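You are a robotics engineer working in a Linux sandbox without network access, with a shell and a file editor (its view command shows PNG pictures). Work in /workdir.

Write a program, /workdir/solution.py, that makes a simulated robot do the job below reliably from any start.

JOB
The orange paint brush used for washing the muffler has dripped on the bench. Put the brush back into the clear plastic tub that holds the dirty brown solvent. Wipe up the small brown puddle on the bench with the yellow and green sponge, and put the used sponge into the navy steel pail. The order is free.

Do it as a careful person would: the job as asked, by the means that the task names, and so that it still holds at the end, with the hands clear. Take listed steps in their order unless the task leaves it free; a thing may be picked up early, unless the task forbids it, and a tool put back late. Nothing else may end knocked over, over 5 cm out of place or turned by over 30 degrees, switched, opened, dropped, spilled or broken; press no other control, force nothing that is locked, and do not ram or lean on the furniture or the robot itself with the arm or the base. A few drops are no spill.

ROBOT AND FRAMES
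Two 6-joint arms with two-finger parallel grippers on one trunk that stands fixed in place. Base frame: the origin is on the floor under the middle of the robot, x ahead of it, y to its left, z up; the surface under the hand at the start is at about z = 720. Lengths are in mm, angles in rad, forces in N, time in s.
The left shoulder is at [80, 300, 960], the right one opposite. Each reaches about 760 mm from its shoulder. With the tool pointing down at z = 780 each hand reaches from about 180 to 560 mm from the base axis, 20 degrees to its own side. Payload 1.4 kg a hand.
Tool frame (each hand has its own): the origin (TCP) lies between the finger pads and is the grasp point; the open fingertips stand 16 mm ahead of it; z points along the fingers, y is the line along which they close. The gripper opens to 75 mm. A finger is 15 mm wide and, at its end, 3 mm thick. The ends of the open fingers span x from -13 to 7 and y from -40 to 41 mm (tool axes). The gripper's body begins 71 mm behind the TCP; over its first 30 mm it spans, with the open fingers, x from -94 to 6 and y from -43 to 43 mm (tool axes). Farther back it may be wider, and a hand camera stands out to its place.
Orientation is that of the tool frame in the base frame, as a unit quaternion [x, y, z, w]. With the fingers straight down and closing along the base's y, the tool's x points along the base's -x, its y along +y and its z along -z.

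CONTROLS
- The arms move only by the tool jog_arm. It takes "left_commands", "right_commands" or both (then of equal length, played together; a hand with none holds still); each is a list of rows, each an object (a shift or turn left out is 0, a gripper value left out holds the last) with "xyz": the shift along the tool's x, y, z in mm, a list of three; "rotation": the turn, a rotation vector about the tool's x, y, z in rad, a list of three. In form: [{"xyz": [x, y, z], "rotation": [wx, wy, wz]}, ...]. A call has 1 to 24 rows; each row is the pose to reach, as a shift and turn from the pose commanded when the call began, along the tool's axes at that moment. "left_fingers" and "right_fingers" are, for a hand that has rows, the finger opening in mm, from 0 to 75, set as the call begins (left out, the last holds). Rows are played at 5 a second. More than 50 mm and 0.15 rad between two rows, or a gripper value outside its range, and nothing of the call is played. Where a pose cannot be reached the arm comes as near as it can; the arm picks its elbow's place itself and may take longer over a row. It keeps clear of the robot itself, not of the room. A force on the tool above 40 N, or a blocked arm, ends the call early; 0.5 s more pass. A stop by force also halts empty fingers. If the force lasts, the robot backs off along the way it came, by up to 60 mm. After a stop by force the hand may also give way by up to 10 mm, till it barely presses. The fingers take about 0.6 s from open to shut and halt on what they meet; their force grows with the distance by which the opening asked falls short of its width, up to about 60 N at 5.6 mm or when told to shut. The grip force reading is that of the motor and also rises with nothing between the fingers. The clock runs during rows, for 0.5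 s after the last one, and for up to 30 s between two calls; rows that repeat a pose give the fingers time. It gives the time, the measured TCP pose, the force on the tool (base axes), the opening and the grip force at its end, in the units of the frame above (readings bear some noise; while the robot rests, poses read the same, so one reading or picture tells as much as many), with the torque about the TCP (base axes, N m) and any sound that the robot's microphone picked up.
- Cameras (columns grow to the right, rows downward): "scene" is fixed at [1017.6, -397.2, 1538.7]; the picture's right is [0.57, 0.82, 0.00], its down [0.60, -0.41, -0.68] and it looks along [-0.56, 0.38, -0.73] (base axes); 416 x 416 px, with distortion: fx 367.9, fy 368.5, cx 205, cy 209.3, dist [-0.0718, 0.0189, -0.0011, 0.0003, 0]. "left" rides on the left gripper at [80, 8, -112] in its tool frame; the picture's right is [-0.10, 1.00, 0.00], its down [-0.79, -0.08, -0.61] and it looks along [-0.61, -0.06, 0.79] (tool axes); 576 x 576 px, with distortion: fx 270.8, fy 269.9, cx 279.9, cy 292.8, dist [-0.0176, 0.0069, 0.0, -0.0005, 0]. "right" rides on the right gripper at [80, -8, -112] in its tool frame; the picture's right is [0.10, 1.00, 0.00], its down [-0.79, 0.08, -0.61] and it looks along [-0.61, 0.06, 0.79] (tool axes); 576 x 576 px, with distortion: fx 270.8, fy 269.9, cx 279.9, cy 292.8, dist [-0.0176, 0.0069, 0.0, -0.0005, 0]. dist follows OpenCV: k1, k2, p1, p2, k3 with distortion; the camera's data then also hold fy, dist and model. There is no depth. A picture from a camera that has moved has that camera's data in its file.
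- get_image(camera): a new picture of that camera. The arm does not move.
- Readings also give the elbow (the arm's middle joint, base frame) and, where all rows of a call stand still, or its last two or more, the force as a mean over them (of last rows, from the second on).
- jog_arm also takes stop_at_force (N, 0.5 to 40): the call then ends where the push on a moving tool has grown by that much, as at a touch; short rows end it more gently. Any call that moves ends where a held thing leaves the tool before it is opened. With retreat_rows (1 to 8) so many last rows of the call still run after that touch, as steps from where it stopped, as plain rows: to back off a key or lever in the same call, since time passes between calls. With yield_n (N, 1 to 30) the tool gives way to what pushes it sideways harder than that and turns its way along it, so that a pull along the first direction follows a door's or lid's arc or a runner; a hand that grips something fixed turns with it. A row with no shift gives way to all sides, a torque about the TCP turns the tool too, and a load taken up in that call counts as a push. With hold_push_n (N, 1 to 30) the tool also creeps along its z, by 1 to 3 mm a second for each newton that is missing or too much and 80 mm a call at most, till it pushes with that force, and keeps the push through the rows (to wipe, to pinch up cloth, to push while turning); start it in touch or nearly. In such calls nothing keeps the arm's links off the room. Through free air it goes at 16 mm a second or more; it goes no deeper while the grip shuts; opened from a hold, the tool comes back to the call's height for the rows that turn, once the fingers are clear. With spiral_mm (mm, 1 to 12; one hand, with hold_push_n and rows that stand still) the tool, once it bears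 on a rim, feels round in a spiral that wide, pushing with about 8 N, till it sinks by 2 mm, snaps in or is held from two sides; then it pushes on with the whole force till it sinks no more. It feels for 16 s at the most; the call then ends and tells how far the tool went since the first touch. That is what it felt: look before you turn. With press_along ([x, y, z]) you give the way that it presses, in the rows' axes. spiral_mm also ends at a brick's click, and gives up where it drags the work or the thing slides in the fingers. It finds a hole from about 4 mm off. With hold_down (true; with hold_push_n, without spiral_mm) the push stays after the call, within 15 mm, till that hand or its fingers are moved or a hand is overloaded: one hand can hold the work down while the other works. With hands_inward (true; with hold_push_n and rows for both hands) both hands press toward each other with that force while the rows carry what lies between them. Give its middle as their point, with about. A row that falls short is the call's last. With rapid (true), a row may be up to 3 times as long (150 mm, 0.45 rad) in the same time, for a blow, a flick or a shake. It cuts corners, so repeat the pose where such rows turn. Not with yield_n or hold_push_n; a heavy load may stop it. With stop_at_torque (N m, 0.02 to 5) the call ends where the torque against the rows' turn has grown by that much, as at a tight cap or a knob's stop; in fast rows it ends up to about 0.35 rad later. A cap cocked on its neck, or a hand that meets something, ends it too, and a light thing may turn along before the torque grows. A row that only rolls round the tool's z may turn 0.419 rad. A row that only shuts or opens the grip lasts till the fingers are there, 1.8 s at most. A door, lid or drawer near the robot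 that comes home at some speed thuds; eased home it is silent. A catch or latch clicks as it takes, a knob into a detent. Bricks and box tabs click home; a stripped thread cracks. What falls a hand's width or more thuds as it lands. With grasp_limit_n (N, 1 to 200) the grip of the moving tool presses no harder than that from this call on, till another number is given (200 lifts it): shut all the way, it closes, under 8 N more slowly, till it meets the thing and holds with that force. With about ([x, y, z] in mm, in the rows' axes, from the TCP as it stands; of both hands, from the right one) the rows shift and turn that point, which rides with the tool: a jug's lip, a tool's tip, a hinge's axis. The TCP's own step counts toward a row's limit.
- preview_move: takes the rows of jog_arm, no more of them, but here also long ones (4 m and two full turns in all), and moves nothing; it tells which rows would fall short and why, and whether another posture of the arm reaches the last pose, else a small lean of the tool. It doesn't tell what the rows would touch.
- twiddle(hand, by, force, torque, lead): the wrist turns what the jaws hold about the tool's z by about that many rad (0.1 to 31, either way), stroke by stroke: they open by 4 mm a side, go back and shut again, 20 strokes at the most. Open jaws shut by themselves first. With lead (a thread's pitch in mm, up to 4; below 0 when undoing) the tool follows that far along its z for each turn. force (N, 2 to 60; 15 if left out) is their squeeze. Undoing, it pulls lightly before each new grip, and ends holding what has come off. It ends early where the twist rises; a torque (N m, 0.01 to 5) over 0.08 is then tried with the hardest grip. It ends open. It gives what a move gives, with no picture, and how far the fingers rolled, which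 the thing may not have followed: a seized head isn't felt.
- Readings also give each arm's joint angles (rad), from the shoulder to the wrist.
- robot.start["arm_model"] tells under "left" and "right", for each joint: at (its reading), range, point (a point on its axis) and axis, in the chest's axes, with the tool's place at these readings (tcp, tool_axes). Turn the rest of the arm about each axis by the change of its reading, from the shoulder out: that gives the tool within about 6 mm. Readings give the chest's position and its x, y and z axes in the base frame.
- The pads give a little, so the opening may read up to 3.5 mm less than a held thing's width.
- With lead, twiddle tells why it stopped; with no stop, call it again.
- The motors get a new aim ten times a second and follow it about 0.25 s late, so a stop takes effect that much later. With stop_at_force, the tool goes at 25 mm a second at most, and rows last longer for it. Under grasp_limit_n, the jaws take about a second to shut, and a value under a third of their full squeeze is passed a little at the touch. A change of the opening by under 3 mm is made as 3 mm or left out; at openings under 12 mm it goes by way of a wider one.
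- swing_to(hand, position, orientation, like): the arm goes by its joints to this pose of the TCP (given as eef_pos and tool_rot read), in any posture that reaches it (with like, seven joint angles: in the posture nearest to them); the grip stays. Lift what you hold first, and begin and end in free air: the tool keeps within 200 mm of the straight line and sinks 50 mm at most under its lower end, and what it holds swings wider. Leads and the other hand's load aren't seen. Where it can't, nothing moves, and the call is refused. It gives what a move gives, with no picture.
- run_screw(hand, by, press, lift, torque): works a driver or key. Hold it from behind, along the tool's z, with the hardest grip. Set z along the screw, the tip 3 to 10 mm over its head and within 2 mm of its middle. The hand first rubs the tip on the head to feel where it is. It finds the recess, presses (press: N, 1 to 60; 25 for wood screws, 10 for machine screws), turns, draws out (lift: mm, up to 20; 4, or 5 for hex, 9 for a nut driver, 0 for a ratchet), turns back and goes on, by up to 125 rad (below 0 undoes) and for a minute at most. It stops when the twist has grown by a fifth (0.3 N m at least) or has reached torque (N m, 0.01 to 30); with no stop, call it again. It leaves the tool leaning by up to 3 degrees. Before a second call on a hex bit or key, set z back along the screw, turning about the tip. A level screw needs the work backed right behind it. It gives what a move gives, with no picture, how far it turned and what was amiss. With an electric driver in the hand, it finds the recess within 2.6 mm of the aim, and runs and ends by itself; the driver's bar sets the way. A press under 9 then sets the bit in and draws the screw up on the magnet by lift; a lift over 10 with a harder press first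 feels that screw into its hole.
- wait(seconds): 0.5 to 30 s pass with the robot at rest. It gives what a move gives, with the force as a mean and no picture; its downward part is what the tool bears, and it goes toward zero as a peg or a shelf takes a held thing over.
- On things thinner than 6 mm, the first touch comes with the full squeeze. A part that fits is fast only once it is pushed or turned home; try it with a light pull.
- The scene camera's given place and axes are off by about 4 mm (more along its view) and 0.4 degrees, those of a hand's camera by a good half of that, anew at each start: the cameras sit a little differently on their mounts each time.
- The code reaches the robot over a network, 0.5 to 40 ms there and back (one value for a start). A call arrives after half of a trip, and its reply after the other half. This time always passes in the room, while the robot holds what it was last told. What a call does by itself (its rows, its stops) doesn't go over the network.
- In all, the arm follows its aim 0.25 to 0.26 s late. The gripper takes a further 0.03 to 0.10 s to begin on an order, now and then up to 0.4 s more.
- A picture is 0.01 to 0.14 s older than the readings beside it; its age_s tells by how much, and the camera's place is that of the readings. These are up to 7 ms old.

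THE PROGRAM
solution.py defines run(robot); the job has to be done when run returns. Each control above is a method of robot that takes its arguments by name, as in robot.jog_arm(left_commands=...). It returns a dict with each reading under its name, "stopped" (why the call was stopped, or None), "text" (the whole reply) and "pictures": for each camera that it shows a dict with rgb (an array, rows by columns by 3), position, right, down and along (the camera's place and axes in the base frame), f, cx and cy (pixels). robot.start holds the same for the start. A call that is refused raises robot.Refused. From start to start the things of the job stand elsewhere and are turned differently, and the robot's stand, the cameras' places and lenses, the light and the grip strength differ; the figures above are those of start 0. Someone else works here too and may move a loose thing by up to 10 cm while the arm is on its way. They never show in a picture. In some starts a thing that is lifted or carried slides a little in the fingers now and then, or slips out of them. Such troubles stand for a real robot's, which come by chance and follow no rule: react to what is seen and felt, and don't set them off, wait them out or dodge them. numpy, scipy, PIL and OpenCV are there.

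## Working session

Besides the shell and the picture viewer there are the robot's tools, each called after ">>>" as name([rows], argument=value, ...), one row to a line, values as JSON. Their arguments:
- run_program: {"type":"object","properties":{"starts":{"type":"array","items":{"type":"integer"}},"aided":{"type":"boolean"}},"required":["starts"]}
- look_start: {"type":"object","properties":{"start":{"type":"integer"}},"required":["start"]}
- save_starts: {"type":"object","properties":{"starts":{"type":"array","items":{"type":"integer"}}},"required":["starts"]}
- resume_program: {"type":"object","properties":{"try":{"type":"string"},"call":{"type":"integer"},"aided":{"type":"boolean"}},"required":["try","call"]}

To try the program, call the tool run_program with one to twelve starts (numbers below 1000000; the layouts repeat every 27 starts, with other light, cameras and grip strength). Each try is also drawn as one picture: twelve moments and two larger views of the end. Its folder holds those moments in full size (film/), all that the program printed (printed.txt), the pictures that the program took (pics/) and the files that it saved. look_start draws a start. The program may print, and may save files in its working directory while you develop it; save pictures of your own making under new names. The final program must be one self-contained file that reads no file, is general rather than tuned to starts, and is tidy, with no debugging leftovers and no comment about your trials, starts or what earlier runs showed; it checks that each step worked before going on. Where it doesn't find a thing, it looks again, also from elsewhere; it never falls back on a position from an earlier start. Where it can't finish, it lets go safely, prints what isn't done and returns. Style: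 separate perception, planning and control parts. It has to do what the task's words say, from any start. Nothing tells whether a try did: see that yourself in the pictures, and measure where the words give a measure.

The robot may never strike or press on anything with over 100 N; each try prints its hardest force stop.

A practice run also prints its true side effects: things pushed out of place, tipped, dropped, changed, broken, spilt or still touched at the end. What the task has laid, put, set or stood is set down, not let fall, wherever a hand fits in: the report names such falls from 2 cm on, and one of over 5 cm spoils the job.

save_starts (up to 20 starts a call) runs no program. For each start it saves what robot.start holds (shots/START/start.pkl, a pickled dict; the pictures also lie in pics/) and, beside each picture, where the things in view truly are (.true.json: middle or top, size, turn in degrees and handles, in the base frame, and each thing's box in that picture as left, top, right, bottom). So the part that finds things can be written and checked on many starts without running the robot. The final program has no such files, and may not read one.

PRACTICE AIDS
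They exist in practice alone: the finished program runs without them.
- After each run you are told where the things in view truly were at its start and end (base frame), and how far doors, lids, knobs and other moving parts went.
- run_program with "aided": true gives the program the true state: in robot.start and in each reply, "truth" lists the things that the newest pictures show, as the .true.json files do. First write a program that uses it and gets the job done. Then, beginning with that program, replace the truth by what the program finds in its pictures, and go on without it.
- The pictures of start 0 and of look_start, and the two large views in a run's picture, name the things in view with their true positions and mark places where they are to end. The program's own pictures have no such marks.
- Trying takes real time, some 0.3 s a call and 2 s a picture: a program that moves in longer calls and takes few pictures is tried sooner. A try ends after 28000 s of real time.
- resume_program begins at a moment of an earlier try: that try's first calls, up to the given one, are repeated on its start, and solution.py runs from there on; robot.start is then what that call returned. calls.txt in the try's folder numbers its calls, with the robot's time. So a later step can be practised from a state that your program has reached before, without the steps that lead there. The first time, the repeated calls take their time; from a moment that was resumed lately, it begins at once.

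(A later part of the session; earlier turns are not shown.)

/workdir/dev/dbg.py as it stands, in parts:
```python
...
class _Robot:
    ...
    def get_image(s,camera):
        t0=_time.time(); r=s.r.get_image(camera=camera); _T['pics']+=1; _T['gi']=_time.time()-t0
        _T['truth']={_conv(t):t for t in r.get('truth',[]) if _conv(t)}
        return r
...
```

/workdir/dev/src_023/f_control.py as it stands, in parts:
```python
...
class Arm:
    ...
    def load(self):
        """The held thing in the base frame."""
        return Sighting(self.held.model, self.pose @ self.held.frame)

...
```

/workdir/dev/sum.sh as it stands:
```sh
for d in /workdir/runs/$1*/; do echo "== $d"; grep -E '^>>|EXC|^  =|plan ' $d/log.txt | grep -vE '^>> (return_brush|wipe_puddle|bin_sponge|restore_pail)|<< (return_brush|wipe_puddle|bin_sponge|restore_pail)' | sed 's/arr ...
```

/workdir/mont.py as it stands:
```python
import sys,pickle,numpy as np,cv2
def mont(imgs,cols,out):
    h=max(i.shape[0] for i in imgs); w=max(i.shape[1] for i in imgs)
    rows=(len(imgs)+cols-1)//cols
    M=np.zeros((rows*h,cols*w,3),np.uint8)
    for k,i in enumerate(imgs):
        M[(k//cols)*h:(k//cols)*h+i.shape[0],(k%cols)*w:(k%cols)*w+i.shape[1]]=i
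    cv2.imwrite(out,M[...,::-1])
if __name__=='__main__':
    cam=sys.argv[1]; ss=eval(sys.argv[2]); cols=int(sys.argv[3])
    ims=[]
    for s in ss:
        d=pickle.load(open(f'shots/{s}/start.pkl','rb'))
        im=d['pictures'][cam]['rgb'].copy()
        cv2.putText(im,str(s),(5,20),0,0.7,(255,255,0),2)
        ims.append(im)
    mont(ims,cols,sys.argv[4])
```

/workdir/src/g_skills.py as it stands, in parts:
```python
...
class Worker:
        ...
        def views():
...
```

```bash
cd /workdir; awk '/>> wipe_puddle/{f=1} f' runs/025_start2710/log.txt | cut -c1-250 | head -90
```

```text
>> wipe_puddle t94
>> drag_sponge t94
  plan sponge ('left', array([675.9, 197.2, 757.2]), 'lean 40', 'cost 0.0') 2.0s
    l t99.6 close_in>close_in>open_to>fingers n3 R11.8 pos [500.5 188.3 902.2] err [1.3 2.5 2. ] F [1.4, -0.2, 1.3] w 23.6 g 0.1  
    l t101.8 close_in>close_in>travel>swing n8 R5.5 pos [677.4 195.8 847.7] err [ 1.5 -1.5  8.5] F [-1.4, 0.5, 1.5] w 23.6 g 0.0  
  LOOK 21 left R1.7/2.2 sponge [673.6 196.9 736. ] y79 a0.93 s0.89 e1.7 d[ 4.6 -0.1]
    l t103.5 close_in>close_in>travel>swing n3 R4.8 pos [678.2 196.  796.6] err [ 2.7 -1.8  7.4] F [0.7, -0.8, 0.8] w 23.6 g 0.0  
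  LOOK 22 left R1.6/2.1 sponge [674.  196.6 736. ] y79 a0.96 s1.00 e1.7 d[ 5.  -0.4]
  = drift [0.5 0.6]
    l t105.6 __enter__>lowered>follow>slide n5 R7.0 pos [676.  199.2 774.1] err [ 2.2 -0.8  9.4] F [0.5, -0.8, 1.4] w 23.6 g 0.2  
    l t107.4 __enter__>lowered>follow>slide n6 R15.0 pos [688.6 196.6 760.7] err [14.3 -2.3 35.5] F [-8.1, 0.1, 7.5] w 23.6 g 0.1  
    l t109.5 g>drag_sponge>haul>slide n8 R17.9 pos [657.1 212.7 760.6] err [ 38.3 -10.9  35.4] F [-4.4, -0.7, 4.7] w 23.6 g 0.0  
    l t111.0 drag_sponge>haul>nudge>slide n5 R12.4 pos [626.7 223.8 759.9] err [ 44.8 -14.1  34.7] F [9.5, -3.0, 2.5] w 23.6 g 0.1  
    l t113.4 __exit__>lowered>nudge>slide n9 R16.4 pos [575.8 235.9 787. ] err [ -6.1  -2.  -11.9] F [0.3, -0.4, -1.6] w 23.6 g 0.1  
    l t114.7 g>drag_sponge>rise>slide n4 R5.7 pos [577.8 235.7 832.5] err [ -4.1  -2.1 -11.4] F [-0.4, -0.8, -1.6] w 23.6 g 0.0  
  LOOK 23 left R2.0/2.6 sponge [581.5 232.3 736. ] y84 a0.92 s1.00 e1.8 d[ 6.5 -0.7]
<< wipe_puddle False
>> wipe_puddle t115
>> take sponge t115
  plan sponge None 0.1s
<< take EXC Setback there is no way to work on the sponge
<< wipe_puddle EXC Setback there is no way to work on the sponge
>> wipe_puddle t115
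>> take sponge t115
  plan sponge None 0.1s
<< take EXC Setback there is no way to work on the sponge
<< wipe_puddle EXC Setback there is no way to work on the sponge
>> wipe_puddle t115
>> take sponge t115
  plan sponge None 0.1s
<< take EXC Setback there is no way to work on the sponge
<< wipe_puddle EXC Setback there is no way to work on the sponge
>> wipe_puddle t115
>> take sponge t115
  plan sponge None 0.1s
<< take EXC Setback there is no way to work on the sponge
<< wipe_puddle EXC Setback there is no way to work on the sponge
>> wipe_puddle t115
>> take sponge t115
  plan sponge None 0.1s
<< take EXC Setback there is no way to work on the sponge
<< wipe_puddle EXC Setback there is no way to work on the sponge
>> wipe_puddle t115
>> take sponge t115
  plan sponge None 0.1s
<< take EXC Setback there is no way to work on the sponge
<< wipe_puddle EXC Setback there is no way to work on the sponge
>> wipe_puddle t115
>> take sponge t115
  plan sponge None 0.1s
<< take EXC Setback there is no way to work on the sponge
<< wipe_puddle EXC Setback there is no way to work on the sponge
>> wipe_puddle t115
>> take sponge t115
  plan sponge None 0.1s
<< take EXC Setback there is no way to work on the sponge
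<< wipe_puddle EXC Setback there is no way to work on the sponge
>> wipe_puddle t115
>> take sponge t115
  plan sponge None 0.1s
<< take EXC Setback there is no way to work on the sponge
<< wipe_puddle EXC Setback there is no way to work on the sponge
>> wipe_puddle t115
>> take sponge t115
  plan sponge None 0.1s
<< take EXC Setback there is no way to work on the sponge
<< wipe_puddle EXC Setback there is no way to work on the sponge
>> wipe_puddle t115
>> take sponge t115
  plan sponge None 0.1s
<< take EXC Setback there is no way to work on the sponge
<< wipe_puddle EXC Setback there is no way to work on the sponge
>> wipe_puddle t115
>> take sponge t115
  plan sponge None 0.1s
<< take EXC Setback there is no way to work on the sponge
<< wipe_puddle EXC Setback there is no way to work on the sponge
>> wipe_puddle t115
>> take sponge t115
  plan sponge None 0.1s
<< take EXC Setback there is no way to work on the sponge
<< wipe_puddle EXC Setback there is no way to work on the sponge
>> wipe_puddle t115
>> take sponge t115
  plan sponge None 0.1s
<< take EXC Setback there is no way to work on the sponge
<< wipe_puddle EXC Setback there is no way to work on the sponge
>> wipe_puddle t115
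>> take sponge t115
  plan sponge None 0.1s
```

```bash
cd /workdir && dev/sum.sh 025_start2704 7000
```

```text
== /workdir/runs/025_start2704/
>> survey t0; = find_puddle 1710, [534.7, 44. ], [ 88., 100.];>> take brush t24; plan brush right, [ 481.4, -217.5, 737. ], lean 0, cost 0.0; plan brush right, [ 454.6, -261.8, 737. ], lean 0, cost 0.0; = drift [-0.4 -0.4];>> lay t49;>> take brush t67; plan brush left, [440. , -44.6, 736.2], lean 10, cost 1.0; = drift [-0.2 -2.3];>> lay t86;>> take brush t96; plan brush left, [443.9, -12.3, 736.2], lean 10, cost 1.0; = drift [ 0.7 -0.2];>> lay t107;>> take brush t117; plan brush left, [443.8, -9.3, 736.2], lean 10, cost 1.0; = drift [0.6 0.7];>> lay t128;>> take brush t139; plan brush left, [442.6, -7.5, 736.2], lean 10, cost 1.0; = drift [0.3 0.3];>> lay t151;>> take brush t162; plan brush left, [443.1, -8.6, 736.2], lean 10, cost 1.0; = drift [ 0.9 -0.1];>> lay t174;>> take brush t185; plan brush left, [442.2, -9.3, 736.2], lean 10, cost 1.0; = drift [ 0.8 -0. ];>> lay t197;>> take brush t208; plan brush left, [441.6, -8.3, 736.2], lean 10, cost 1.0; = drift [ 0.9 -0.3];>> lay t221;>> take brush t233; plan brush left, [442.4, -8.3, 736.2], lean 10, cost 1.0; = drift [0.7 0.3];>> lay t246;>> take brush t257; plan brush left, [443. , -8.5, 736.2], lean 10, cost 1.0; = drift [ 1. -0.7];>> lean_brush t271; plan tub left, [476.4, 182.3, 777.8], lean 13, cost 0.0; plan tub left, [469.7, 178.9, 777.2], lean 10, cost 0.0; = drift [-0.2 0.6]; = find_anyhow [484.7 181.1 761.7] y21 a0.91 s1.00 e2.6, pitch -21;>> drag_sponge t298; plan sponge left, [670.5, 69.8, 755.5], lean 45, cost 0.0; = drift [3.3 0.3];>> drag_sponge t324; plan sponge left, [649.4, 45.6, 755.5], lean 45, cost 0.0; = drift [ 1.5 -0.4];>> take sponge t349; plan sponge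 left, [507.2, 72.3, 747.2], lean 15, cost 1.7; = drift [ 0.5 -0.4]; = wiping 1710 share 0.98 [80, 40, 40, 32];>> wipe t371; = puddle_remains 0;>> lay t444;>> move_pail t460; plan pail right, [ 728.4, -152.4, 860.7], lean 55, cost 0.0; = drift [ 1.7 -0.1];>> take sponge t493; plan sponge right, [428. , -19.3, 751. ], lean 0, cost 0.0; = drift [0.7 3.3];>> lower_sponge t514; plan pail right, [ 544.4, -139.6, 929.5], lean 15, cost 6.2; = drift [1.9 0.2]; = sponge_in_pail True;>> move_pail t548; plan pail right, [ 445.3, -209.4, 803. ], lean 50, cost 0.0; = drift [-2.7 -0.3];>> clear_hands t573;
```

View /workdir/runs/025_start2710/film.png

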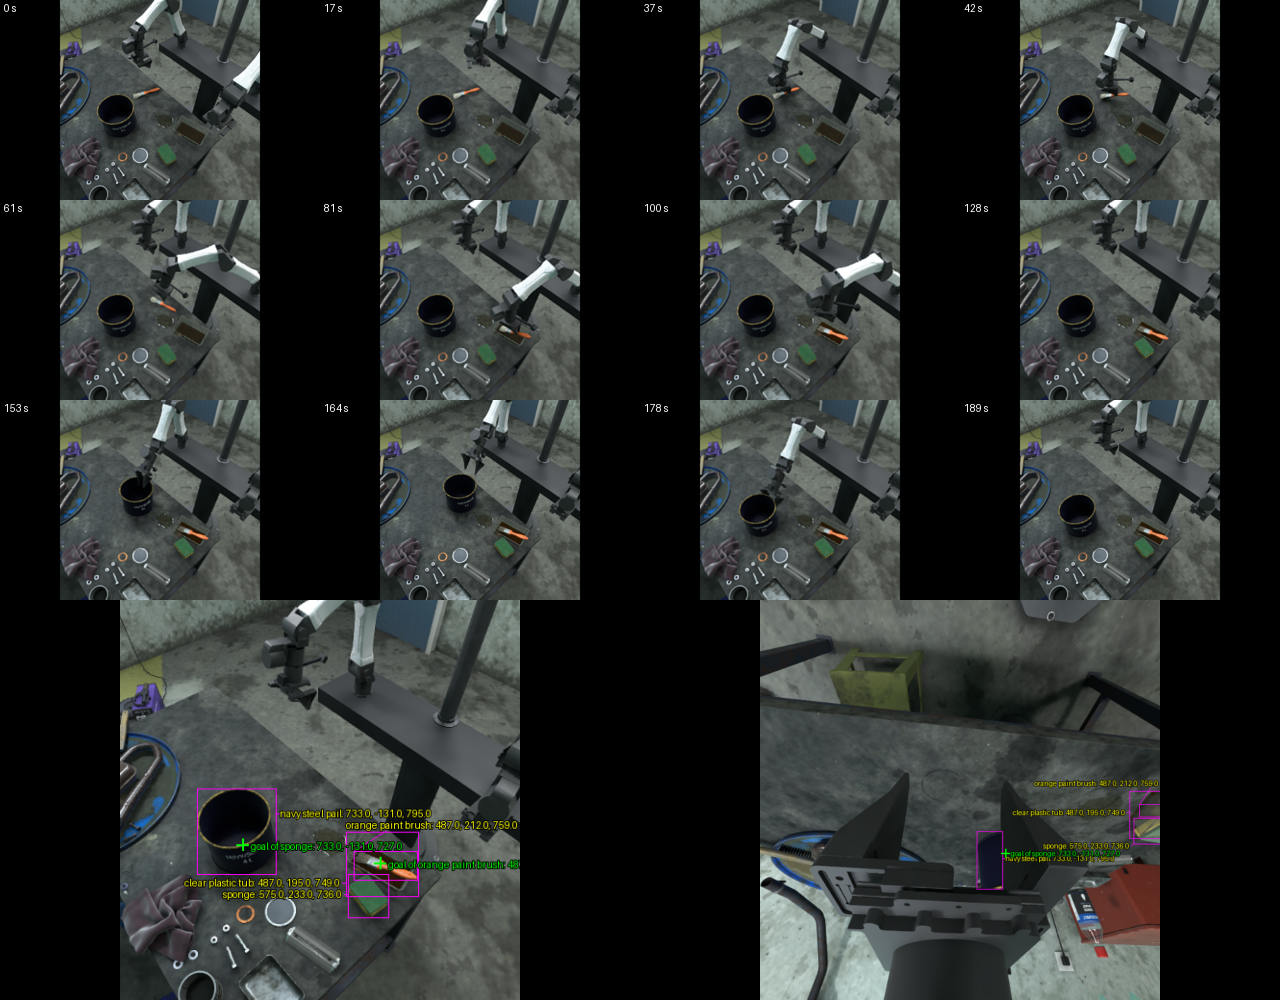

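View /workdir/runs/025_start2704/film.png

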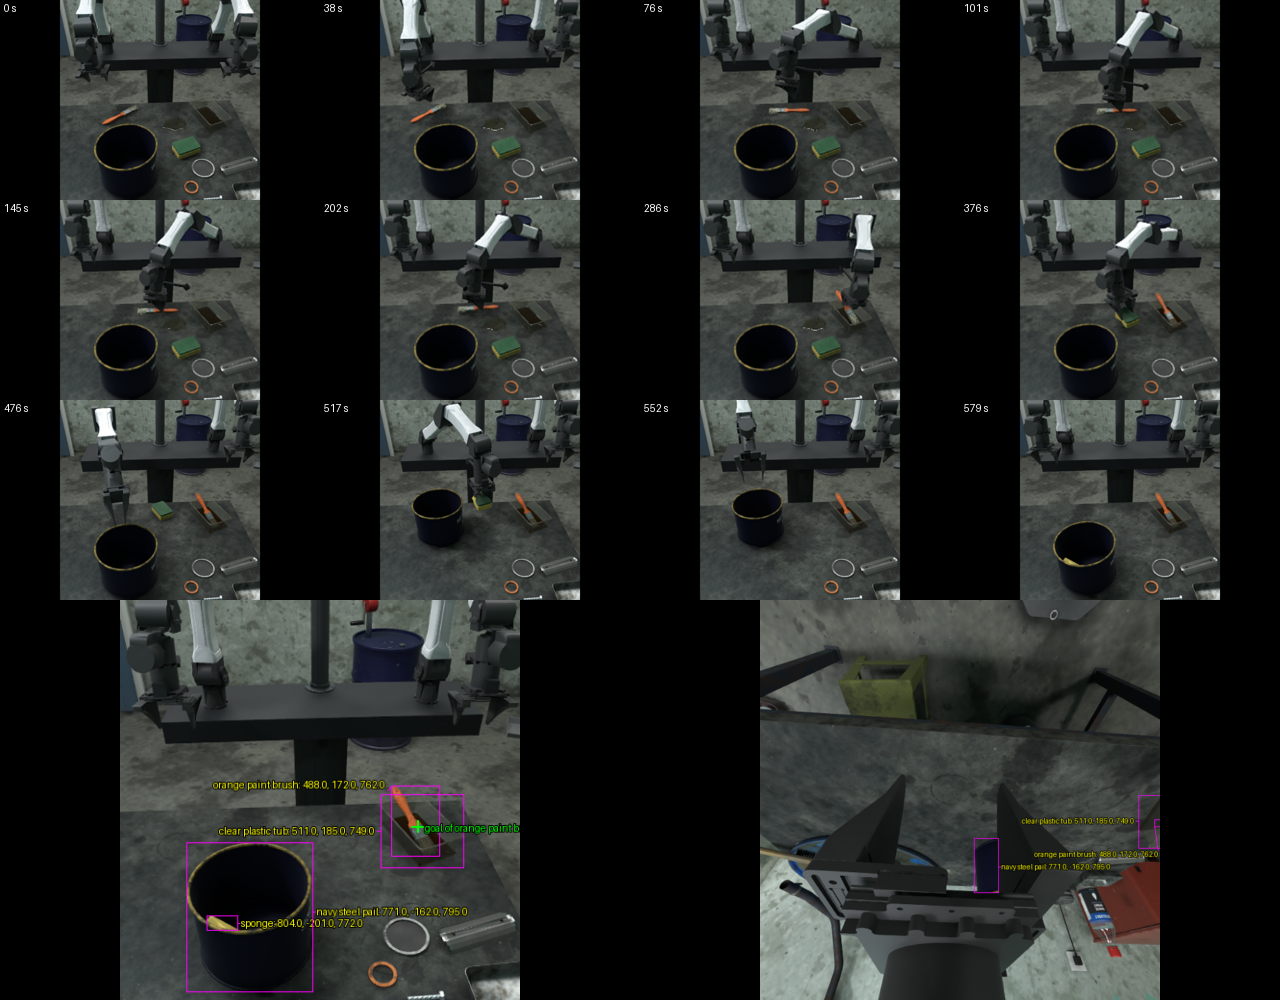

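```bash
cd /workdir && awk '/>> lower_sponge/{f=1} f' runs/025_start2704/log.txt | cut -c1-270 | head -60; echo; grep -B22 '>> lower_sponge' runs/025_start2704/log.txt | cut -c1-250
```

```text
>> lower_sponge t514
  plan pail ('right', array([ 544.4, -139.6,  929.5]), 'lean 15', 'cost 6.2') 0.1s
    r t517.3 close_in>close_in>travel>swing n4 R26.3 pos [448.8 -19.2 820.7] err [ -3.5  -2.6 -10.3] F [-0.1, 0.9, -2.6] w 33.2 g 6.0  
  LOOK 90 scene R2.2/2.2 pail [ 565.6 -186.2  720. ] y14 a1.00 s1.00 e4.3 d[ 6.6 16.8]
    r t518.7 close_in>close_in>travel>swing n4 R11.2 pos [472.4 -21.5 860.4] err [ -2.6  -1.6 -10.7] F [0.6, -0.3, -2.2] w 33.2 g 6.7  
  LOOK 91 scene R1.8/1.8 pail [ 565.5 -186.2  720. ] y17 a1.00 s1.00 e4.3 d[ 6.5 16.8]
    r t523.1 close_in>close_in>travel>swing n19 R32.2 pos [ 531.  -143.1  974. ] err [ 0.9  1.3 -5.5] F [2.2, 1.3, 0.9] w 32.9 g 5.9  
  LOOK 92 right R2.5/4.3 pail [ 566.7 -184.6  720. ] y18 a0.98 s0.61 e2.2 d[ 7.7 18.4]
      held sponge [-27.6   0.   12.2] pitch 0.1 load [ 544.5 -165.7  960.2] truth {'centre': [536.0, -183.0, 957.0]}
    r t526.3 close_in>close_in>travel>swing n4 R24.4 pos [ 549.8 -139.4  936.1] err [0.1 0.6 6.6] F [1.8, 0.6, 1.4] w 32.9 g 6.3  
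  LOOK 93 right R2.0/3.9 pail [ 567.  -183.9  720. ] y51 a0.95 s0.60 e2.0 d[ 8.  19.1]
      held sponge [-27.6   0.   12.2] pitch 0.1 load [ 563.7 -161.9  922.1] truth {'centre': [556.0, -181.0, 919.0]}
  = drift [1.9 0.2]
    r t529.8 g>lower_sponge>follow>slide n5 R25.0 pos [ 550.4 -139.2  907.3] err [-1.2  0.7  5.3] F [-1.7, 0.5, 0.6] w 32.9 g 6.4  
    r t531.1 g>lower_sponge>follow>slide n4 R11.1 pos [ 551.5 -139.7  886.6] err [-0.9  0.4  4.2] F [-4.6, -0.2, 0.5] w 32.9 g 6.2  
    r t533.1 g>lower_sponge>follow>slide n7 R14.4 pos [ 552.1 -139.1  846.6] err [0.6 0.8 4.9] F [7.3, 2.0, 1.3] w 32.9 g 6.3  
    r t535.1 g>lower_sponge>follow>slide n7 R16.0 pos [ 551.3 -138.8  805.1] err [1.8 1.6 5.8] F [-2.0, -0.5, 1.9] w 32.9 g 6.4  
    r t537.0 g>lower_sponge>follow>slide n7 R13.4 pos [ 548.5 -140.5  762.4] err [0.3 0.7 6. ] F [-5.2, -0.8, 1.6] w 32.9 g 6.1  
    r t538.4 g>lower_sponge>open_to>fingers n3 R8.6 pos [ 548.  -140.3  757.9] err [-0.3  0.9  1.6] F [-1.9, 0.7, 0.4] w 75.0 g 0.1  
    r t543.3 bin_sponge>g>lower_sponge>slide n22 R32.2 pos [ 548.3 -139.8  920.3] err [-1.4  0.  -9.4] F [12.4, 2.5, 0.6] w 75.0 g 0.2  
    r t544.7 g>lower_sponge>rise>slide n4 R9.0 pos [ 534.4 -143.6  964.6] err [ -1.    0.9 -10.1] F [1.2, 0.3, -1.0] w 75.0 g 0.0  
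<< bin_sponge False
>> bin_sponge t545
    r t548.0 views_of>view_from>travel>swing n14 R23.9 pos [ 532.4 -194.   920.2] err [-0.5 -2.  -5.9] F [6.2, 0.4, 1.1] w 75.0 g 0.0  
  LOOK 94 right R3.6/5.6 
  = sponge_in_pail True
<< bin_sponge True
>> restore_pail t548
>> move_pail t548
  plan pail ('right', array([ 445.3, -209.4,  803. ]), 'lean 50', 'cost 0.0') 0.0s
    r t552.0 close_in>close_in>travel>swing n7 R27.6 pos [ 450.9 -209.2  905.1] err [ 2.4 -0.6  1.2] F [2.0, -0.1, 0.5] w 75.0 g 0.0  ['heard: thud']
  LOOK 95 scene R2.1/2.1 pail [ 566.1 -185.3  720. ] y53 a1.00 s1.00 e4.3 d[ 7.1 17.7]
    r t553.0 close_in>close_in>travel>swing n2 R3.5 pos [ 447.1 -210.6  887.6] err [ 1.8 -1.2  2.6] F [-4.3, -0.6, 0.1] w 75.0 g 0.1  
  LOOK 96 right R2.1/3.9 pail [ 564.7 -183.8  720. ] y52 a0.86 s0.73 e4.1 d[ 5.7 19.2]
    r t556.0 close_in>close_in>travel>swing n3 R6.4 pos [ 447.8 -209.4  837.7] err [ 2.5 -0.   2.8] F [0.2, -1.6, 3.0] w 75.0 g 0.0  
  LOOK 97 right R1.4/3.2 
  LOOK 98 scene R4.7/4.8 pail [ 567.  -184.9  720. ] y54 a1.00 s0.91 e4.3 d[ 8.  18.1]
  = drift [-2.7 -0.3]
    r t559.3 __enter__>lowered>follow>slide n4 R3.2 pos [ 442.5 -210.5  818.5] err [ 2.4 -0.8  3.3] F [0.3, -0.9, 1.2] w 75.0 g 0.1  
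    r t560.4 __enter__>lowered>follow>slide n3 R2.7 pos [ 443.2 -210.1  803.1] err [ 3.  -1.2  3.4] F [0.8, -0.8, 2.2] w 75.0 g 0.0  
    r t568.1 g>move_pail>haul>slide n33 R28.7 pos [ 676.4 -160.4  797.5] err [-7.  -0.7 -2.1] F [-8.3, -0.7, 1.0] w 75.0 g 0.1  
    r t569.0 move_pail>haul>nudge>slide n2 R3.8 pos [ 682.6 -158.8  796.4] err [-7.6 -0.5 -3.3] F [-8.9, -1.1, 0.8] w 75.0 g 0.1  
    r t570.4 g>move_pail>nudge>slide n4 R3.7 pos [ 667.7 -162.3  790.7] err [-2.   0.3 -9. ] F [6.5, 1.8, -1.8] w 75.0 g 0.0  
    r t572.1 __exit__>lowered>nudge>slide n6 R3.4 pos [ 666.4 -163.3  832.4] err [ -3.3  -0.7 -13. ] F [0.3, 0.7, -2.5] w 75.0 g 0.1  
    r t573.4 g>move_pail>rise>slide n4 R2.6 pos [ 667.8 -162.6  877.4] err [ -1.9   0.  -13.1] F [0.0, -0.3, -2.6] w 75.0 g 0.0  
  LOOK 99 right R2.2/4.2 pail [ 770.5 -136.7  720. ] y4 a0.72 s0.44 e7.4 d[-0.5 25.3]
<< restore_pail False
>> restore_pail t573
  LOOK 100 scene R5.2/5.3 pail [ 774.5 -140.5  720. ] y6 a0.98 s0.95 e3.2 d[ 3.5 21.5]
<< restore_pail True
>> clear_hands t573
    r t579.1 clear_hands>park>travel>swing n15 R8.1 pos [ 323.3 -339.   924. ] err [ 3.3  1.  -1. ] F [3.8, 1.0, 1.5] w 75.0 g 0.0  
<< clear_hands True

<< bin_sponge False
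>> bin_sponge t493
>> take sponge t493
  plan sponge ('right', array([428. , -19.3, 751. ]), 'lean 0', 'cost 0.0') 0.1s
    r t496.1 close_in>close_in>open_to>fingers n3 R7.0 pos [ 496.9 -201.6  945. ] err [-1.4  0.4 -5.9] F [2.4, 1.0, -0.2] w 75.0 g 0.0  
    r t498.7 close_in>close_in>travel>swing n10 R5.8 pos [464.2   6.4 913.6] err [ 1.3  0.  10.3] F [1.8, 1.0, 2.3] w 75.0 g 0.3  
  LOOK 85 scene R1.2/1.3 pail [ 564.8 -187.   720. ] y7 a1.00 s1.00 e4.3 d[ 5.8 16. ] | sponge [450.2  -7.9 736. ] y27 a0.78 s1.00 e6.6 d[-0.8 13.1]
    r t500.0 close_in>close_in>travel>swing n3 R3.6 pos [444.1  -9.1 861.9] err [3.3 0.8 6.7] F [-3.2, -2.5, -0.1] w 75.0 g 0.0  
  LOOK 86 scene R1.2/1.3 pail [ 564.8 -186.9  720. ] y-2 a1.00 s1.00 e4.3 d[ 5.8 16.1]
    r t501.1 close_in>close_in>travel>swing n2 R3.2 pos [430.2 -18.4 837. ] err [2.2 0.9 4. ] F [-10.6, -8.3, -1.0] w 75.0 g 0.0  
  LOOK 87 right R1.5/3.4 pail [ 561.4 -184.2  720. ] y0 a0.87 s0.26 e3.4 d[ 2.4 18.8] | sponge [453.5  -6.9 736. ] y27 a0.91 s1.00 e2.0 d[ 2.5 14.1]
    r t504.2 close_in>close_in>travel>swing n3 R7.8 pos [433.4 -16.5 790.2] err [3.  2.4 7.2] F [0.0, 0.7, 0.5] w 75.0 g 0.0  
  LOOK 88 right R1.5/3.3 sponge [453.7  -6.8 736. ] y27 a0.94 s1.00 e1.7 d[ 2.7 14.2]
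  = drift [0.7 3.3]
    r t507.6 __enter__>lowered>follow>slide n5 R9.7 pos [431.6 -16.5 766.5] err [3.4 1.3 7.7] F [-0.4, -0.1, 1.7] w 75.0 g 0.1  
    r t508.8 __enter__>lowered>follow>slide n3 R6.6 pos [430.4 -16.8 748.9] err [2.6 0.  5.6] F [-6.6, -4.6, 2.8] w 75.0 g 0.1  
    r t512.2 bin_sponge>g>take>fingers n3 R23.8 pos [430.  -16.7 748.2] err [2.2 0.1 4.9] F [9.2, 5.9, 0.3] w 40.9 g 6.2  
    r t513.9 __exit__>lowered>nudge>slide n6 R13.8 pos [425.5 -20.7 781.9] err [ -2.4  -3.9 -11.3] F [0.7, -0.5, -2.0] w 33.2 g 6.5  
  LOOK 89 right R2.3/4.0 
      held sponge [-27.6   0.   12.2] pitch 0.1 load [449.7  -8.3 769. ] truth {'centre': [445.0, -26.0, 765.0]}
<< bin_sponge False
>> bin_sponge t514
>> lower_sponge t514
```

```bash
cd /workdir && awk '/>> take brush t67/{f=1} /t139/{if(f&&c++>0)exit} f' runs/025_start2704/log.txt | grep -E 'LOOK|held|>>|plan' | cut -c1-290; echo; awk '/>> drag_sponge t298/{f=1} />> take sponge/{f=0} f' runs/025_start2704/log.txt | cut -c1-230
```

```text
>> take brush t67
  plan brush ('left', array([440. , -44.6, 736.2]), 'lean 10', 'cost 1.0') 0.0s
  LOOK 14 left R2.5/2.9 brush [440.5 -68.  726. ] y-91 a0.99 s1.00 e2.0 d[6.5 9. ]
  LOOK 15 left R1.6/2.1 brush [440.4 -67.7 726. ] y-91 a0.98 s1.00 e1.8 d[6.4 9.3]
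  LOOK 16 left R2.2/2.7 
      held brush [-18.2  -0.9   9.4] pitch 4.6 load [432.4 -65.6 760.5] truth {'centre': [427.0, -73.0, 759.0], 'size': [187.0, 28.0, 12.0], 'yaw': -89.0, 'tilt': 2}
>> lay t86
  LOOK 17 left R2.2/2.7 
      held brush [-18.2  -0.9   9.4] pitch 4.6 load [434.8 -29.4 749.3] truth {'centre': [429.0, -38.0, 749.0], 'size': [187.0, 28.0, 12.0], 'yaw': -92.0, 'tilt': 6}
  LOOK 18 left R2.4/3.1 brush [443.5 -32.1 726. ] y-91 a0.99 s1.00 e1.9 d[5.5 9.9]
>> return_brush t96
>> take brush t96
  plan brush ('left', array([443.9, -12.3, 736.2]), 'lean 10', 'cost 1.0') 0.0s
  LOOK 19 left R1.5/2.1 brush [443.6 -32.4 726. ] y-91 a0.99 s1.00 e1.9 d[5.6 9.6]
  LOOK 20 left R1.5/2.0 brush [443.5 -32.4 726. ] y-91 a0.98 s1.00 e1.8 d[5.5 9.6]
  LOOK 21 left R3.4/4.0 
      held brush [-19.9  -0.7   9.7] pitch 4.9 load [436.7 -29.  762.1] truth {'centre': [431.0, -37.0, 761.0], 'size': [187.0, 28.0, 12.0], 'yaw': -90.0, 'tilt': 2}
>> lay t107
  LOOK 22 left R1.5/2.0 
      held brush [-19.9  -0.7   9.7] pitch 4.9 load [441.7 -30.2 762.6] truth {'centre': [439.0, -37.0, 762.0], 'size': [187.0, 28.0, 12.0], 'yaw': -91.0, 'tilt': 5}
  LOOK 23 left R2.4/2.9 brush [443.6 -29.1 726. ] y-90 a0.99 s1.00 e1.9 d[4.6 9.9]
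>> return_brush t117
>> take brush t117
  plan brush ('left', array([443.8,  -9.3, 736.2]), 'lean 10', 'cost 1.0') 0.0s
  LOOK 24 left R1.5/2.1 brush [443.5 -29.3 726. ] y-90 a0.99 s1.00 e1.9 d[4.5 9.7]
  LOOK 25 left R2.7/3.4 brush [443.8 -30.  726. ] y-90 a0.98 s1.00 e1.7 d[4.8 9. ]
  LOOK 26 left R3.2/4.0 
      held brush [-20.1  -0.9  11. ] pitch 4.9 load [435.9 -25.3 759.4] truth {'centre': [431.0, -33.0, 758.0], 'size': [187.0, 28.0, 12.0], 'yaw': -89.0, 'tilt': 2}
>> lay t128
  LOOK 27 left R1.6/2.3 
      held brush [-20.1  -0.9  11. ] pitch 4.9 load [442.4 -31.1 764.2] truth {'centre': [439.0, -38.0, 764.0], 'size': [187.0, 28.0, 12.0], 'yaw': -91.0, 'tilt': 4}
  LOOK 28 left R2.1/2.9 brush [442.4 -27.2 726. ] y-91 a0.99 s1.00 e1.9 d[3.4 9.8]

>> drag_sponge t298
  plan sponge ('left', array([670.5,  69.8, 755.5]), 'lean 45', 'cost 0.0') 3.1s
    l t306.9 close_in>close_in>open_to>fingers n3 R21.0 pos [487.2 187.3 895.5] err [ 0.   0.8 -4. ] F [0.3, -0.7, 0.0] w 24.5 g 0.2  
    l t309.4 close_in>close_in>travel>swing n10 R7.9 pos [670.9  71.3 844.1] err [0.4 1.4 6.6] F [-9.0, 4.2, -0.6] w 24.5 g 0.1  
  LOOK 61 left R1.7/3.0 sponge [677.5  69.3 736. ] y111 a1.00 s0.96 e1.6 d[-7.5 13.3]
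    l t311.9 close_in>close_in>travel>swing n3 R7.2 pos [676.2  70.7 800.1] err [ 3.6 -0.7 12.5] F [0.7, -0.6, 2.0] w 24.5 g 0.0  
  LOOK 62 left R1.8/3.0 sponge [678.4  69.5 736. ] y111 a0.98 s1.00 e1.8 d[-6.6 13.5]
  = drift [3.3 0.3]
    l t314.7 __enter__>lowered>follow>slide n5 R8.7 pos [674.3  71.7 769.8] err [ 1.  -1.   7.2] F [-6.1, 2.5, 1.6] w 24.5 g 0.0  
    l t316.4 __enter__>lowered>follow>slide n6 R14.0 pos [688.3  67.5 756.3] err [12.5 -5.6 32. ] F [-6.2, 2.7, 6.2] w 24.5 g 0.0  
    l t319.5 g>drag_sponge>haul>slide n12 R26.4 pos [590.4  78.  748.2] err [19.7 -5.2 23.9] F [4.0, -1.4, 2.6] w 24.5 g 0.0  
    l t320.8 drag_sponge>haul>nudge>slide n4 R10.7 pos [569.9  83.6 732.7] err [19.2 -2.3  8.4] F [8.7, -2.9, 1.2] w 24.5 g 0.1  
    l t323.1 __exit__>lowered>nudge>slide n9 R6.1 pos [548.3  90.2 786.1] err [ -2.4   4.3 -10.9] F [0.0, 0.1, -1.8] w 24.5 g 0.0  
    l t324.5 g>drag_sponge>rise>slide n4 R5.2 pos [550.   89.6 833. ] err [-0.7  3.7 -9. ] F [-3.4, 2.4, -2.1] w 24.5 g 0.1  
  LOOK 63 left R2.0/3.5 
<< wipe_puddle False
>> wipe_puddle t324
  LOOK 64 scene R5.8/5.9 pail [ 779.9 -141.1  720. ] y13 a0.99 s1.00 e3.2 d[-5.1 15.9] | sponge [648.2  44.1 736. ] y71 a0.86 s1.00 e4.6 d[-7.8 12.1]
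>> drag_sponge t324
  plan sponge ('left', array([649.4,  45.6, 755.5]), 'lean 45', 'cost 0.0') 2.3s
    l t332.3 close_in>close_in>travel>swing n5 R18.7 pos [642.3  49.6 842.9] err [0.2 1.  6.5] F [-7.8, 3.8, 0.6] w 24.5 g 0.2  
  LOOK 65 scene R1.5/1.6 pail [ 780. -141.  720.] y0 a0.99 s1.00 e3.2 d[-5. 16.] | sponge [648.8  44.1 736. ] y71 a0.83 s1.00 e4.6 d[-7.2 12.1]
    l t333.4 close_in>close_in>travel>swing n2 R2.7 pos [652.1  45.1 847.8] err [ 2.7 -0.4 10.3] F [0.6, 0.4, 0.6] w 24.5 g 0.1  
  LOOK 66 left R1.6/3.0 sponge [650.5  44.8 736. ] y71 a1.00 s1.00 e1.5 d[-5.5 12.8]
    l t335.9 close_in>close_in>travel>swing n3 R8.1 pos [654.5  44.4 797.9] err [ 2.7 -1.9 10.4] F [-0.2, -0.1, 2.1] w 24.5 g 0.1  
  LOOK 67 left R2.0/3.7 sponge [650.9  44.6 736. ] y71 a0.98 s1.00 e1.7 d[-5.1 12.6]
  = drift [ 1.5 -0.4]
    l t338.8 __enter__>lowered>follow>slide n5 R7.9 pos [653.8  45.5 772.9] err [ 2.9 -2.2 10.3] F [-2.3, 1.2, 1.3] w 24.5 g 0.0  
    l t340.6 __enter__>lowered>follow>slide n6 R12.8 pos [665.3  41.2 757.1] err [14.5 -6.7 33.6] F [-6.6, 3.3, 5.5] w 24.5 g 0.0  
    l t343.5 g>drag_sponge>haul>slide n12 R25.2 pos [590.8  51.2 754.8] err [ 42.7 -10.6  31.3] F [4.1, 0.1, 3.0] w 24.5 g 0.1  
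    l t345.2 drag_sponge>haul>nudge>slide n6 R13.3 pos [548.8  56.4 755.2] err [ 43.9 -13.   31.7] F [6.7, -2.0, 3.9] w 24.5 g 0.1  
    l t347.6 __exit__>lowered>nudge>slide n9 R16.6 pos [503.3  74.5 786.8] err [ -1.6   5.1 -10.7] F [1.1, 0.3, -1.4] w 24.5 g 0.1  
    l t348.9 g>drag_sponge>rise>slide n4 R3.8 pos [504.7  73.9 832.2] err [ -0.2   4.5 -10.3] F [0.3, 0.8, -1.0] w 24.5 g 0.1  
  LOOK 68 left R3.1/4.5 tub [505.2 191.5 720. ] y22 a0.71 s0.82 e2.2 d[-5.8  6.5] | sponge [507.7  73.4 736. ] y66 a1.00 s1.00 e1.6 d[-3.3 10.4]
<< wipe_puddle False
>> wipe_puddle t349
```

```bash
cd /workdir && cat pn.py; ls runs/025_start2704/pics | tail -24; ls runs/025_start2704/film; python3 pn.py 480 025_2704:89,93,94,95,96,99
```

```text
import sys,glob,cv2,numpy as np
from mont import mont
# pn.py SIZE run:look,look ...   (look numbers as in log.txt; f<k> = film frame)
S=int(sys.argv[1]); ims=[]
for a in sys.argv[2:]:
    run,ks=a.split(':'); d=glob.glob(f'runs/{run.replace("_","_start")}')[0]
    fs=sorted(glob.glob(d+'/pics/*.png'),key=lambda f:int(f.split('/')[-1].split('_')[0]))[2:]; fl=sorted(glob.glob(d+'/film/*'))
    for k in ks.split(','):
        f=fl[int(k[1:])] if k[0]=='f' else fs[int(k)]
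        im=cv2.resize(cv2.imread(f)[...,::-1],(S,S),interpolation=cv2.INTER_AREA); im=(255*(im/255.)**.7).astype(np.uint8).copy(); cv2.putText(im,run[4:]+' '+k+' '+f.split('/')[-1][:-4],(4,14),0,.5,(255,255,0),1); ims.append(im)
mont(ims,min(len(ims),1600//S),'v/a.png')
356_right.json
356_right.png
358_scene.json
358_scene.png
360_scene.json
360_scene.png
362_right.json
362_right.png
364_right.json
364_right.png
375_right.json
375_right.png
377_scene.json
377_scene.png
379_right.json
379_right.png
381_right.json
381_right.png
382_scene.json
382_scene.png
391_right.json
391_right.png
392_scene.json
392_scene.png
00_0s.png
01_38s.png
02_76s.png
03_101s.png
04_145s.png
05_202s.png
06_286s.png
07_376s.png
08_476s.png
09_517s.png
10_552s.png
11_579s.png
```

View /workdir/v/a.png

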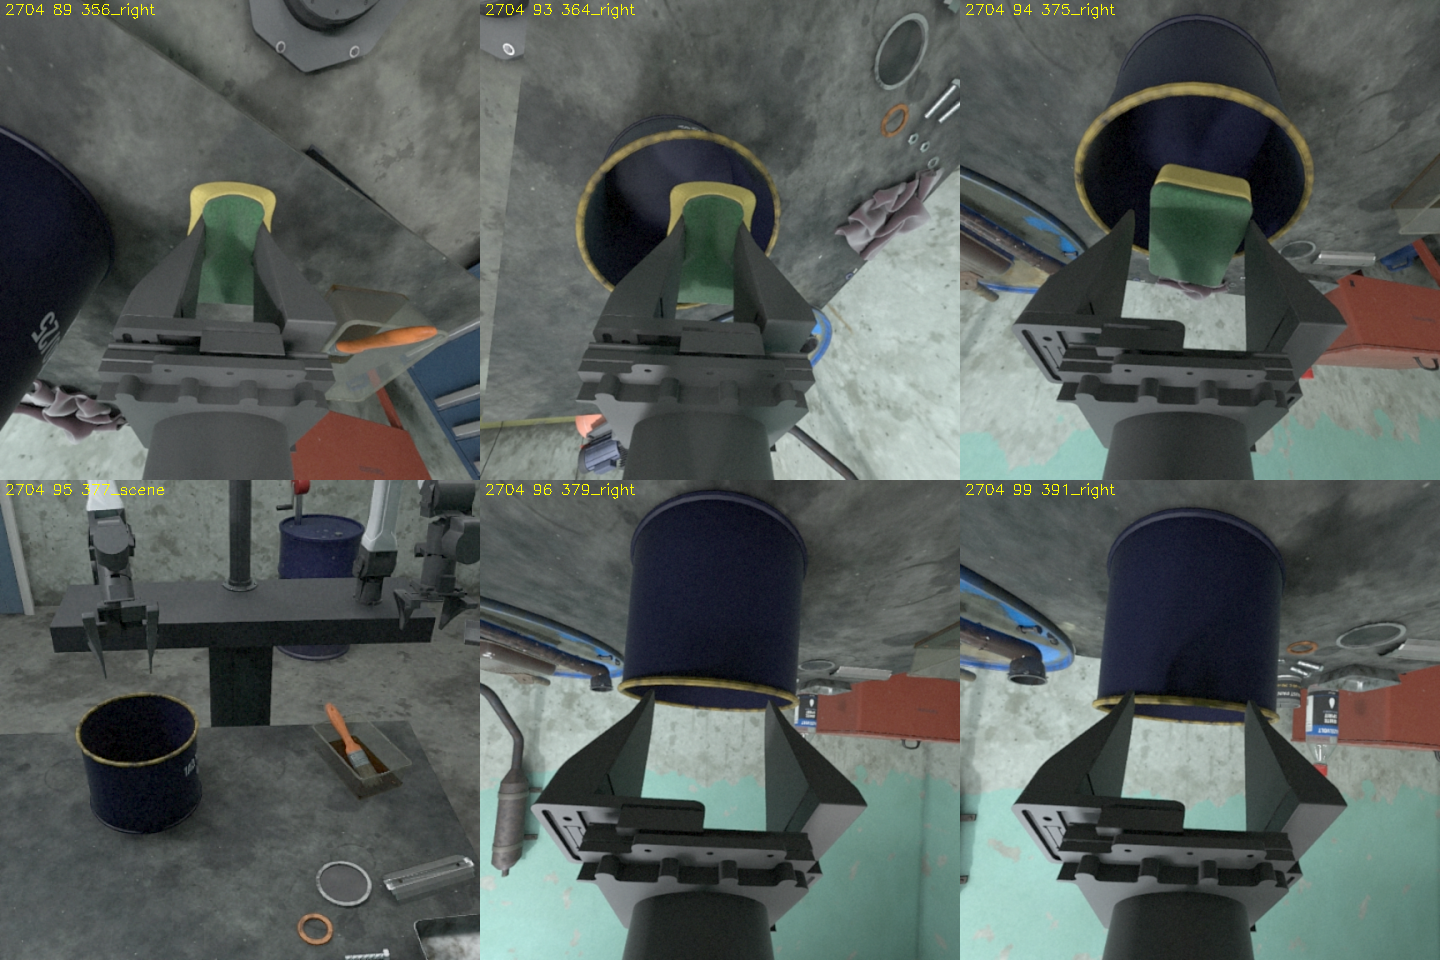

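```bash
cd /workdir && python3 -c "
import cv2,numpy as np
a=[cv2.imread('runs/025_start2704/pics/%s_right.png'%k)[150:400,160:410] for k in (364,375)]
im=np.hstack([cv2.resize(x,(750,750),interpolation=cv2.INTER_CUBIC) for x in a]); cv2.imwrite('v/a.png',(255*(im/255.)**.6).astype(np.uint8))"; sed -n '350,380p' runs/025_start2704/calls.txt | cut -c1-200; python3 - <<'EOF'
import pickle
V=pickle.load(open('/workdir/runs/025_start2704/views.pkl','rb'))
for i in (89,92,93,94,95,96,99,100): print(i,V[i+2]['camera'],V[i+2]['truth'].get('sponge'))
EOF
```

```text
350 579.1 s jog_arm
89 right {'name': 'sponge', 'centre': [445.0, -26.0, 765.0], 'corners': [[499.0, -32.0, 775.0], [471.0, 20.0, 776.0], [393.0, -21.0, 760.0], [417.0, -70.0, 762.0]], 'top_z': 785.0}
92 right {'name': 'sponge', 'centre': [536.0, -183.0, 957.0], 'corners': [[584.0, -209.0, 947.0], [543.0, -132.0, 963.0], [494.0, -153.0, 951.0], [526.0, -238.0, 958.0]], 'top_z': 983.0}
93 right {'name': 'sponge', 'centre': [556.0, -181.0, 919.0], 'corners': [[604.0, -206.0, 910.0], [563.0, -129.0, 925.0], [514.0, -151.0, 912.0], [545.0, -235.0, 920.0]], 'top_z': 945.0}
94 right {'name': 'sponge', 'centre': [554.0, -203.0, 900.0], 'corners': [[604.0, -225.0, 890.0], [595.0, -166.0, 898.0], [503.0, -181.0, 908.0], [512.0, -240.0, 902.0]], 'top_z': 925.0}
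95 scene {'name': 'sponge', 'centre': [589.0, -244.0, 772.0], 'corners': [[634.0, -250.0, 804.0], [589.0, -199.0, 740.0], [544.0, -238.0, 740.0], [588.0, -289.0, 804.0]], 'top_z': 819.0}
96 right {'name': 'sponge', 'centre': [589.0, -244.0, 772.0], 'corners': [[634.0, -250.0, 804.0], [589.0, -199.0, 740.0], [544.0, -238.0, 740.0], [588.0, -289.0, 804.0]], 'top_z': 819.0}
99 right {'name': 'sponge', 'centre': [804.0, -201.0, 772.0], 'corners': [[850.0, -203.0, 803.0], [801.0, -155.0, 740.0], [759.0, -198.0, 740.0], [808.0, -245.0, 804.0]], 'top_z': 819.0}
100 scene {'name': 'sponge', 'centre': [804.0, -201.0, 772.0], 'corners': [[850.0, -203.0, 803.0], [801.0, -155.0, 740.0], [759.0, -198.0, 740.0], [808.0, -245.0, 804.0]], 'top_z': 819.0}
```

View /workdir/v/a.png

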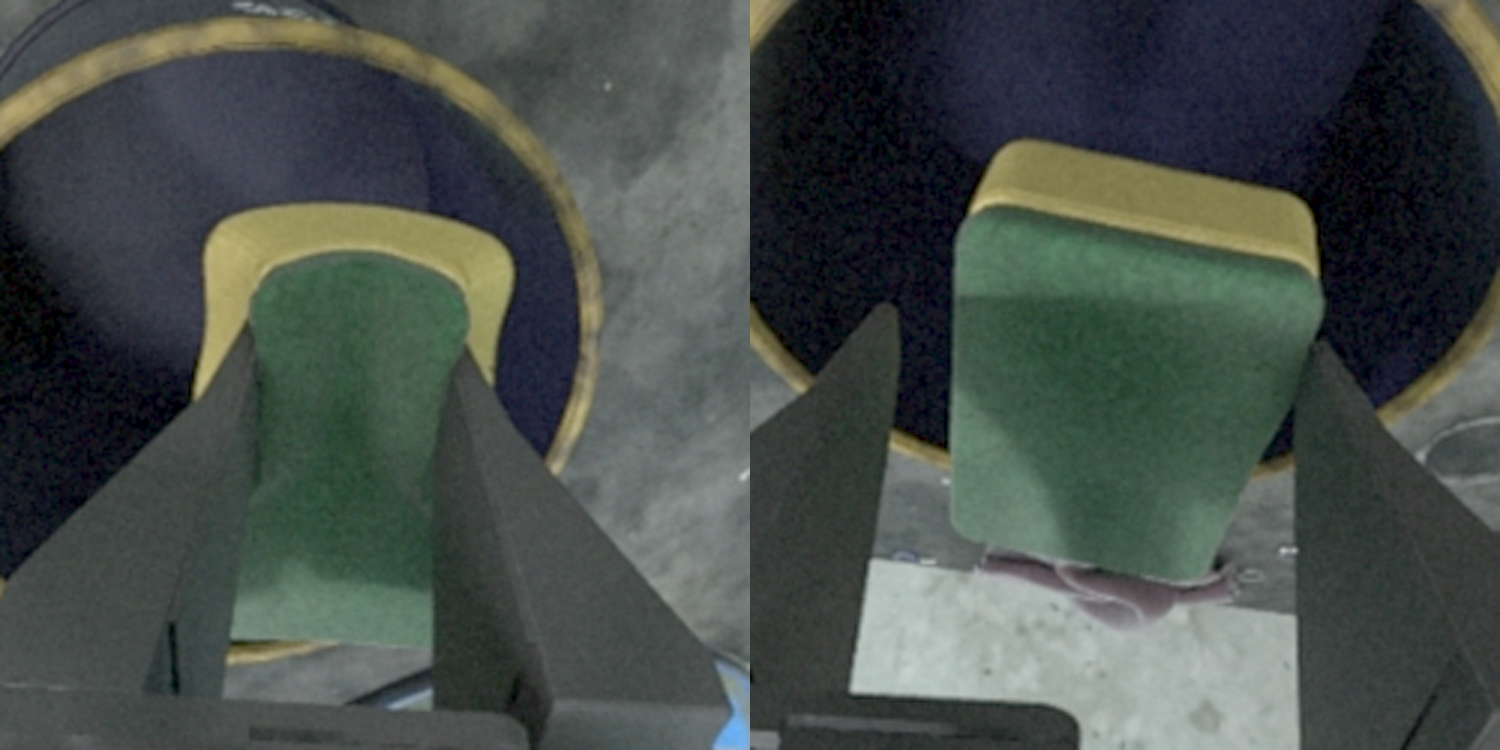

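```bash
cd /workdir && grep -nE ' 53[0-9]\.[0-9] s| 54[0-9]\.[0-9] s' runs/025_start2704/calls.txt; head -3 runs/025_start2704/calls.txt; cat > solution.py <<'EOF'
import numpy as np
from scipy.spatial.transform import Rotation
def run(robot):
    S={'r':robot.start}
    def show(tag,r):
        t=[x for x in r.get('truth',[]) if 'sponge' in x['name']]
        print(tag,r['time'],r['right_eef_pos'],'w',r['right_width'],'F',r['right_wrist_force'],t and (t[0]['centre'],t[0].get('corners')),r['stopped'] or '','thud' in r['text'])
    def look(tag): show(tag,robot.get_image(camera='right'))
    def move(pts,**o):
        R=Rotation.from_quat(S['r']['right_tool_rot']).as_matrix()
        S['r']=robot.jog_arm(right_commands=[{'xyz':(R.T@np.array(p,float)).tolist()} for p in pts],**o)
    look('before')
    move([(0,0,0)]*3,right_fingers=75,grasp_limit_n=200); look('open')
    move([(0,0,z) for z in (10,20,30,30)]); look('up30')
    move([(0,0,z) for z in (10,20,30,30)]); look('up60')
EOF
```

```text
324:324 531.1 s jog_arm
325:325 533.1 s jog_arm
326:326 535.1 s jog_arm
327:327 537.0 s jog_arm
328:328 538.4 s jog_arm
329:329 543.3 s jog_arm
330:330 544.7 s jog_arm
331:331 548.0 s jog_arm
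332:332 548.0 s get_image
1 2.7 s jog_arm
2 5.3 s jog_arm
3 5.3 s get_image
```

>>> resume_program(try="025_start2704", call=327, aided=true)

```text
start 2704: the program crashed; ended at 537 s after 1 calls; force stops 0; side effects: navy pail was pushed out of place; sponge is still touched; picture: runs/026_start2704/film.png
truly, at the start (base frame, mm): orange paint brush middle [463.0, -213.0, 726.0], turned 127.0 degrees; clear plastic tub middle [511.0, 185.0, 749.0], turned 110.0 degrees; sponge middle [685.0, 56.0, 736.0]; navy steel pail middle [785.0, -157.0, 795.0], turned 175.0 degrees; chrome heat shield middle [775.0, 235.0, 728.0], turned -76.0 degrees
truly, at the end (base frame, mm): orange paint brush middle [488.0, 172.0, 762.0], turned 20.0 degrees; clear plastic tub middle [511.0, 185.0, 749.0], turned 110.0 degrees; sponge middle [547.0, -184.0, 744.0]; navy steel pail middle [559.0, -203.0, 795.0], turned 174.0 degrees; exhaust paint lid middle [775.0, 105.0, 722.0], turned -90.0 degrees; copper exhaust gasket middle [850.0, 50.0, 722.0], turned -90.0 degrees; nut middle [910.0, 50.0, 724.0], turned -70.0 degrees
Traceback (most recent call last):
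  File "solution.py", line 12, in run
    look('before')
    ~~~~^^^^^^^^^^
  File "solution.py", line 8, in look
    def look(tag): show(tag,robot.get_image(camera='right'))
                   ~~~~^^^^^^^^^^^^^^^^^^^^^^^^^^^^^^^^^^^^^
  File "solution.py", line 7, in show
    print(tag,r['time'],r['right_eef_pos'],'w',r['right_width'],'F',r['right_wrist_force'],t and (t[0]['centre'],t[0].get('corners')),r['stopped'] or '','thud' in r['text'])
              ~^^^^^^^^
KeyError: 'time'
```

```bash
cd /workdir && cat > dev/exp_head.py <<'EOF'
import numpy as np
from scipy.spatial.transform import Rotation
class X:
    def __init__(s,robot): s.robot=robot; s.r=robot.start
    def look(s,tag):
        r=s.r; t=[x for x in s.robot.get_image(camera='right').get('truth',[]) if 'sponge' in x['name']]
        print(tag,r['time'],r['right_eef_pos'],'w',r['right_width'],'F',r['right_wrist_force'],t and (t[0]['centre'],t[0].get('corners')),r['stopped'] or '','thud' in r['text'])
    def move(s,pts,**o):
        R=Rotation.from_quat(s.r['right_tool_rot']).as_matrix()
        s.r=s.robot.jog_arm(right_commands=[{'xyz':(R.T@np.array(p,float)).tolist()} for p in pts],**o)
EOF
cat dev/exp_head.py - > solution.py <<'EOF'
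def run(robot):
    x=X(robot); x.look('before')
    x.move([(0,0,0)]*3,right_fingers=75,grasp_limit_n=200); x.look('open')
    x.move([(0,0,z) for z in (10,20,30,30)]); x.look('up30')
    x.move([(0,0,z) for z in (10,20,30,30)]); x.look('up60')
EOF
```

```text
(no output)
```

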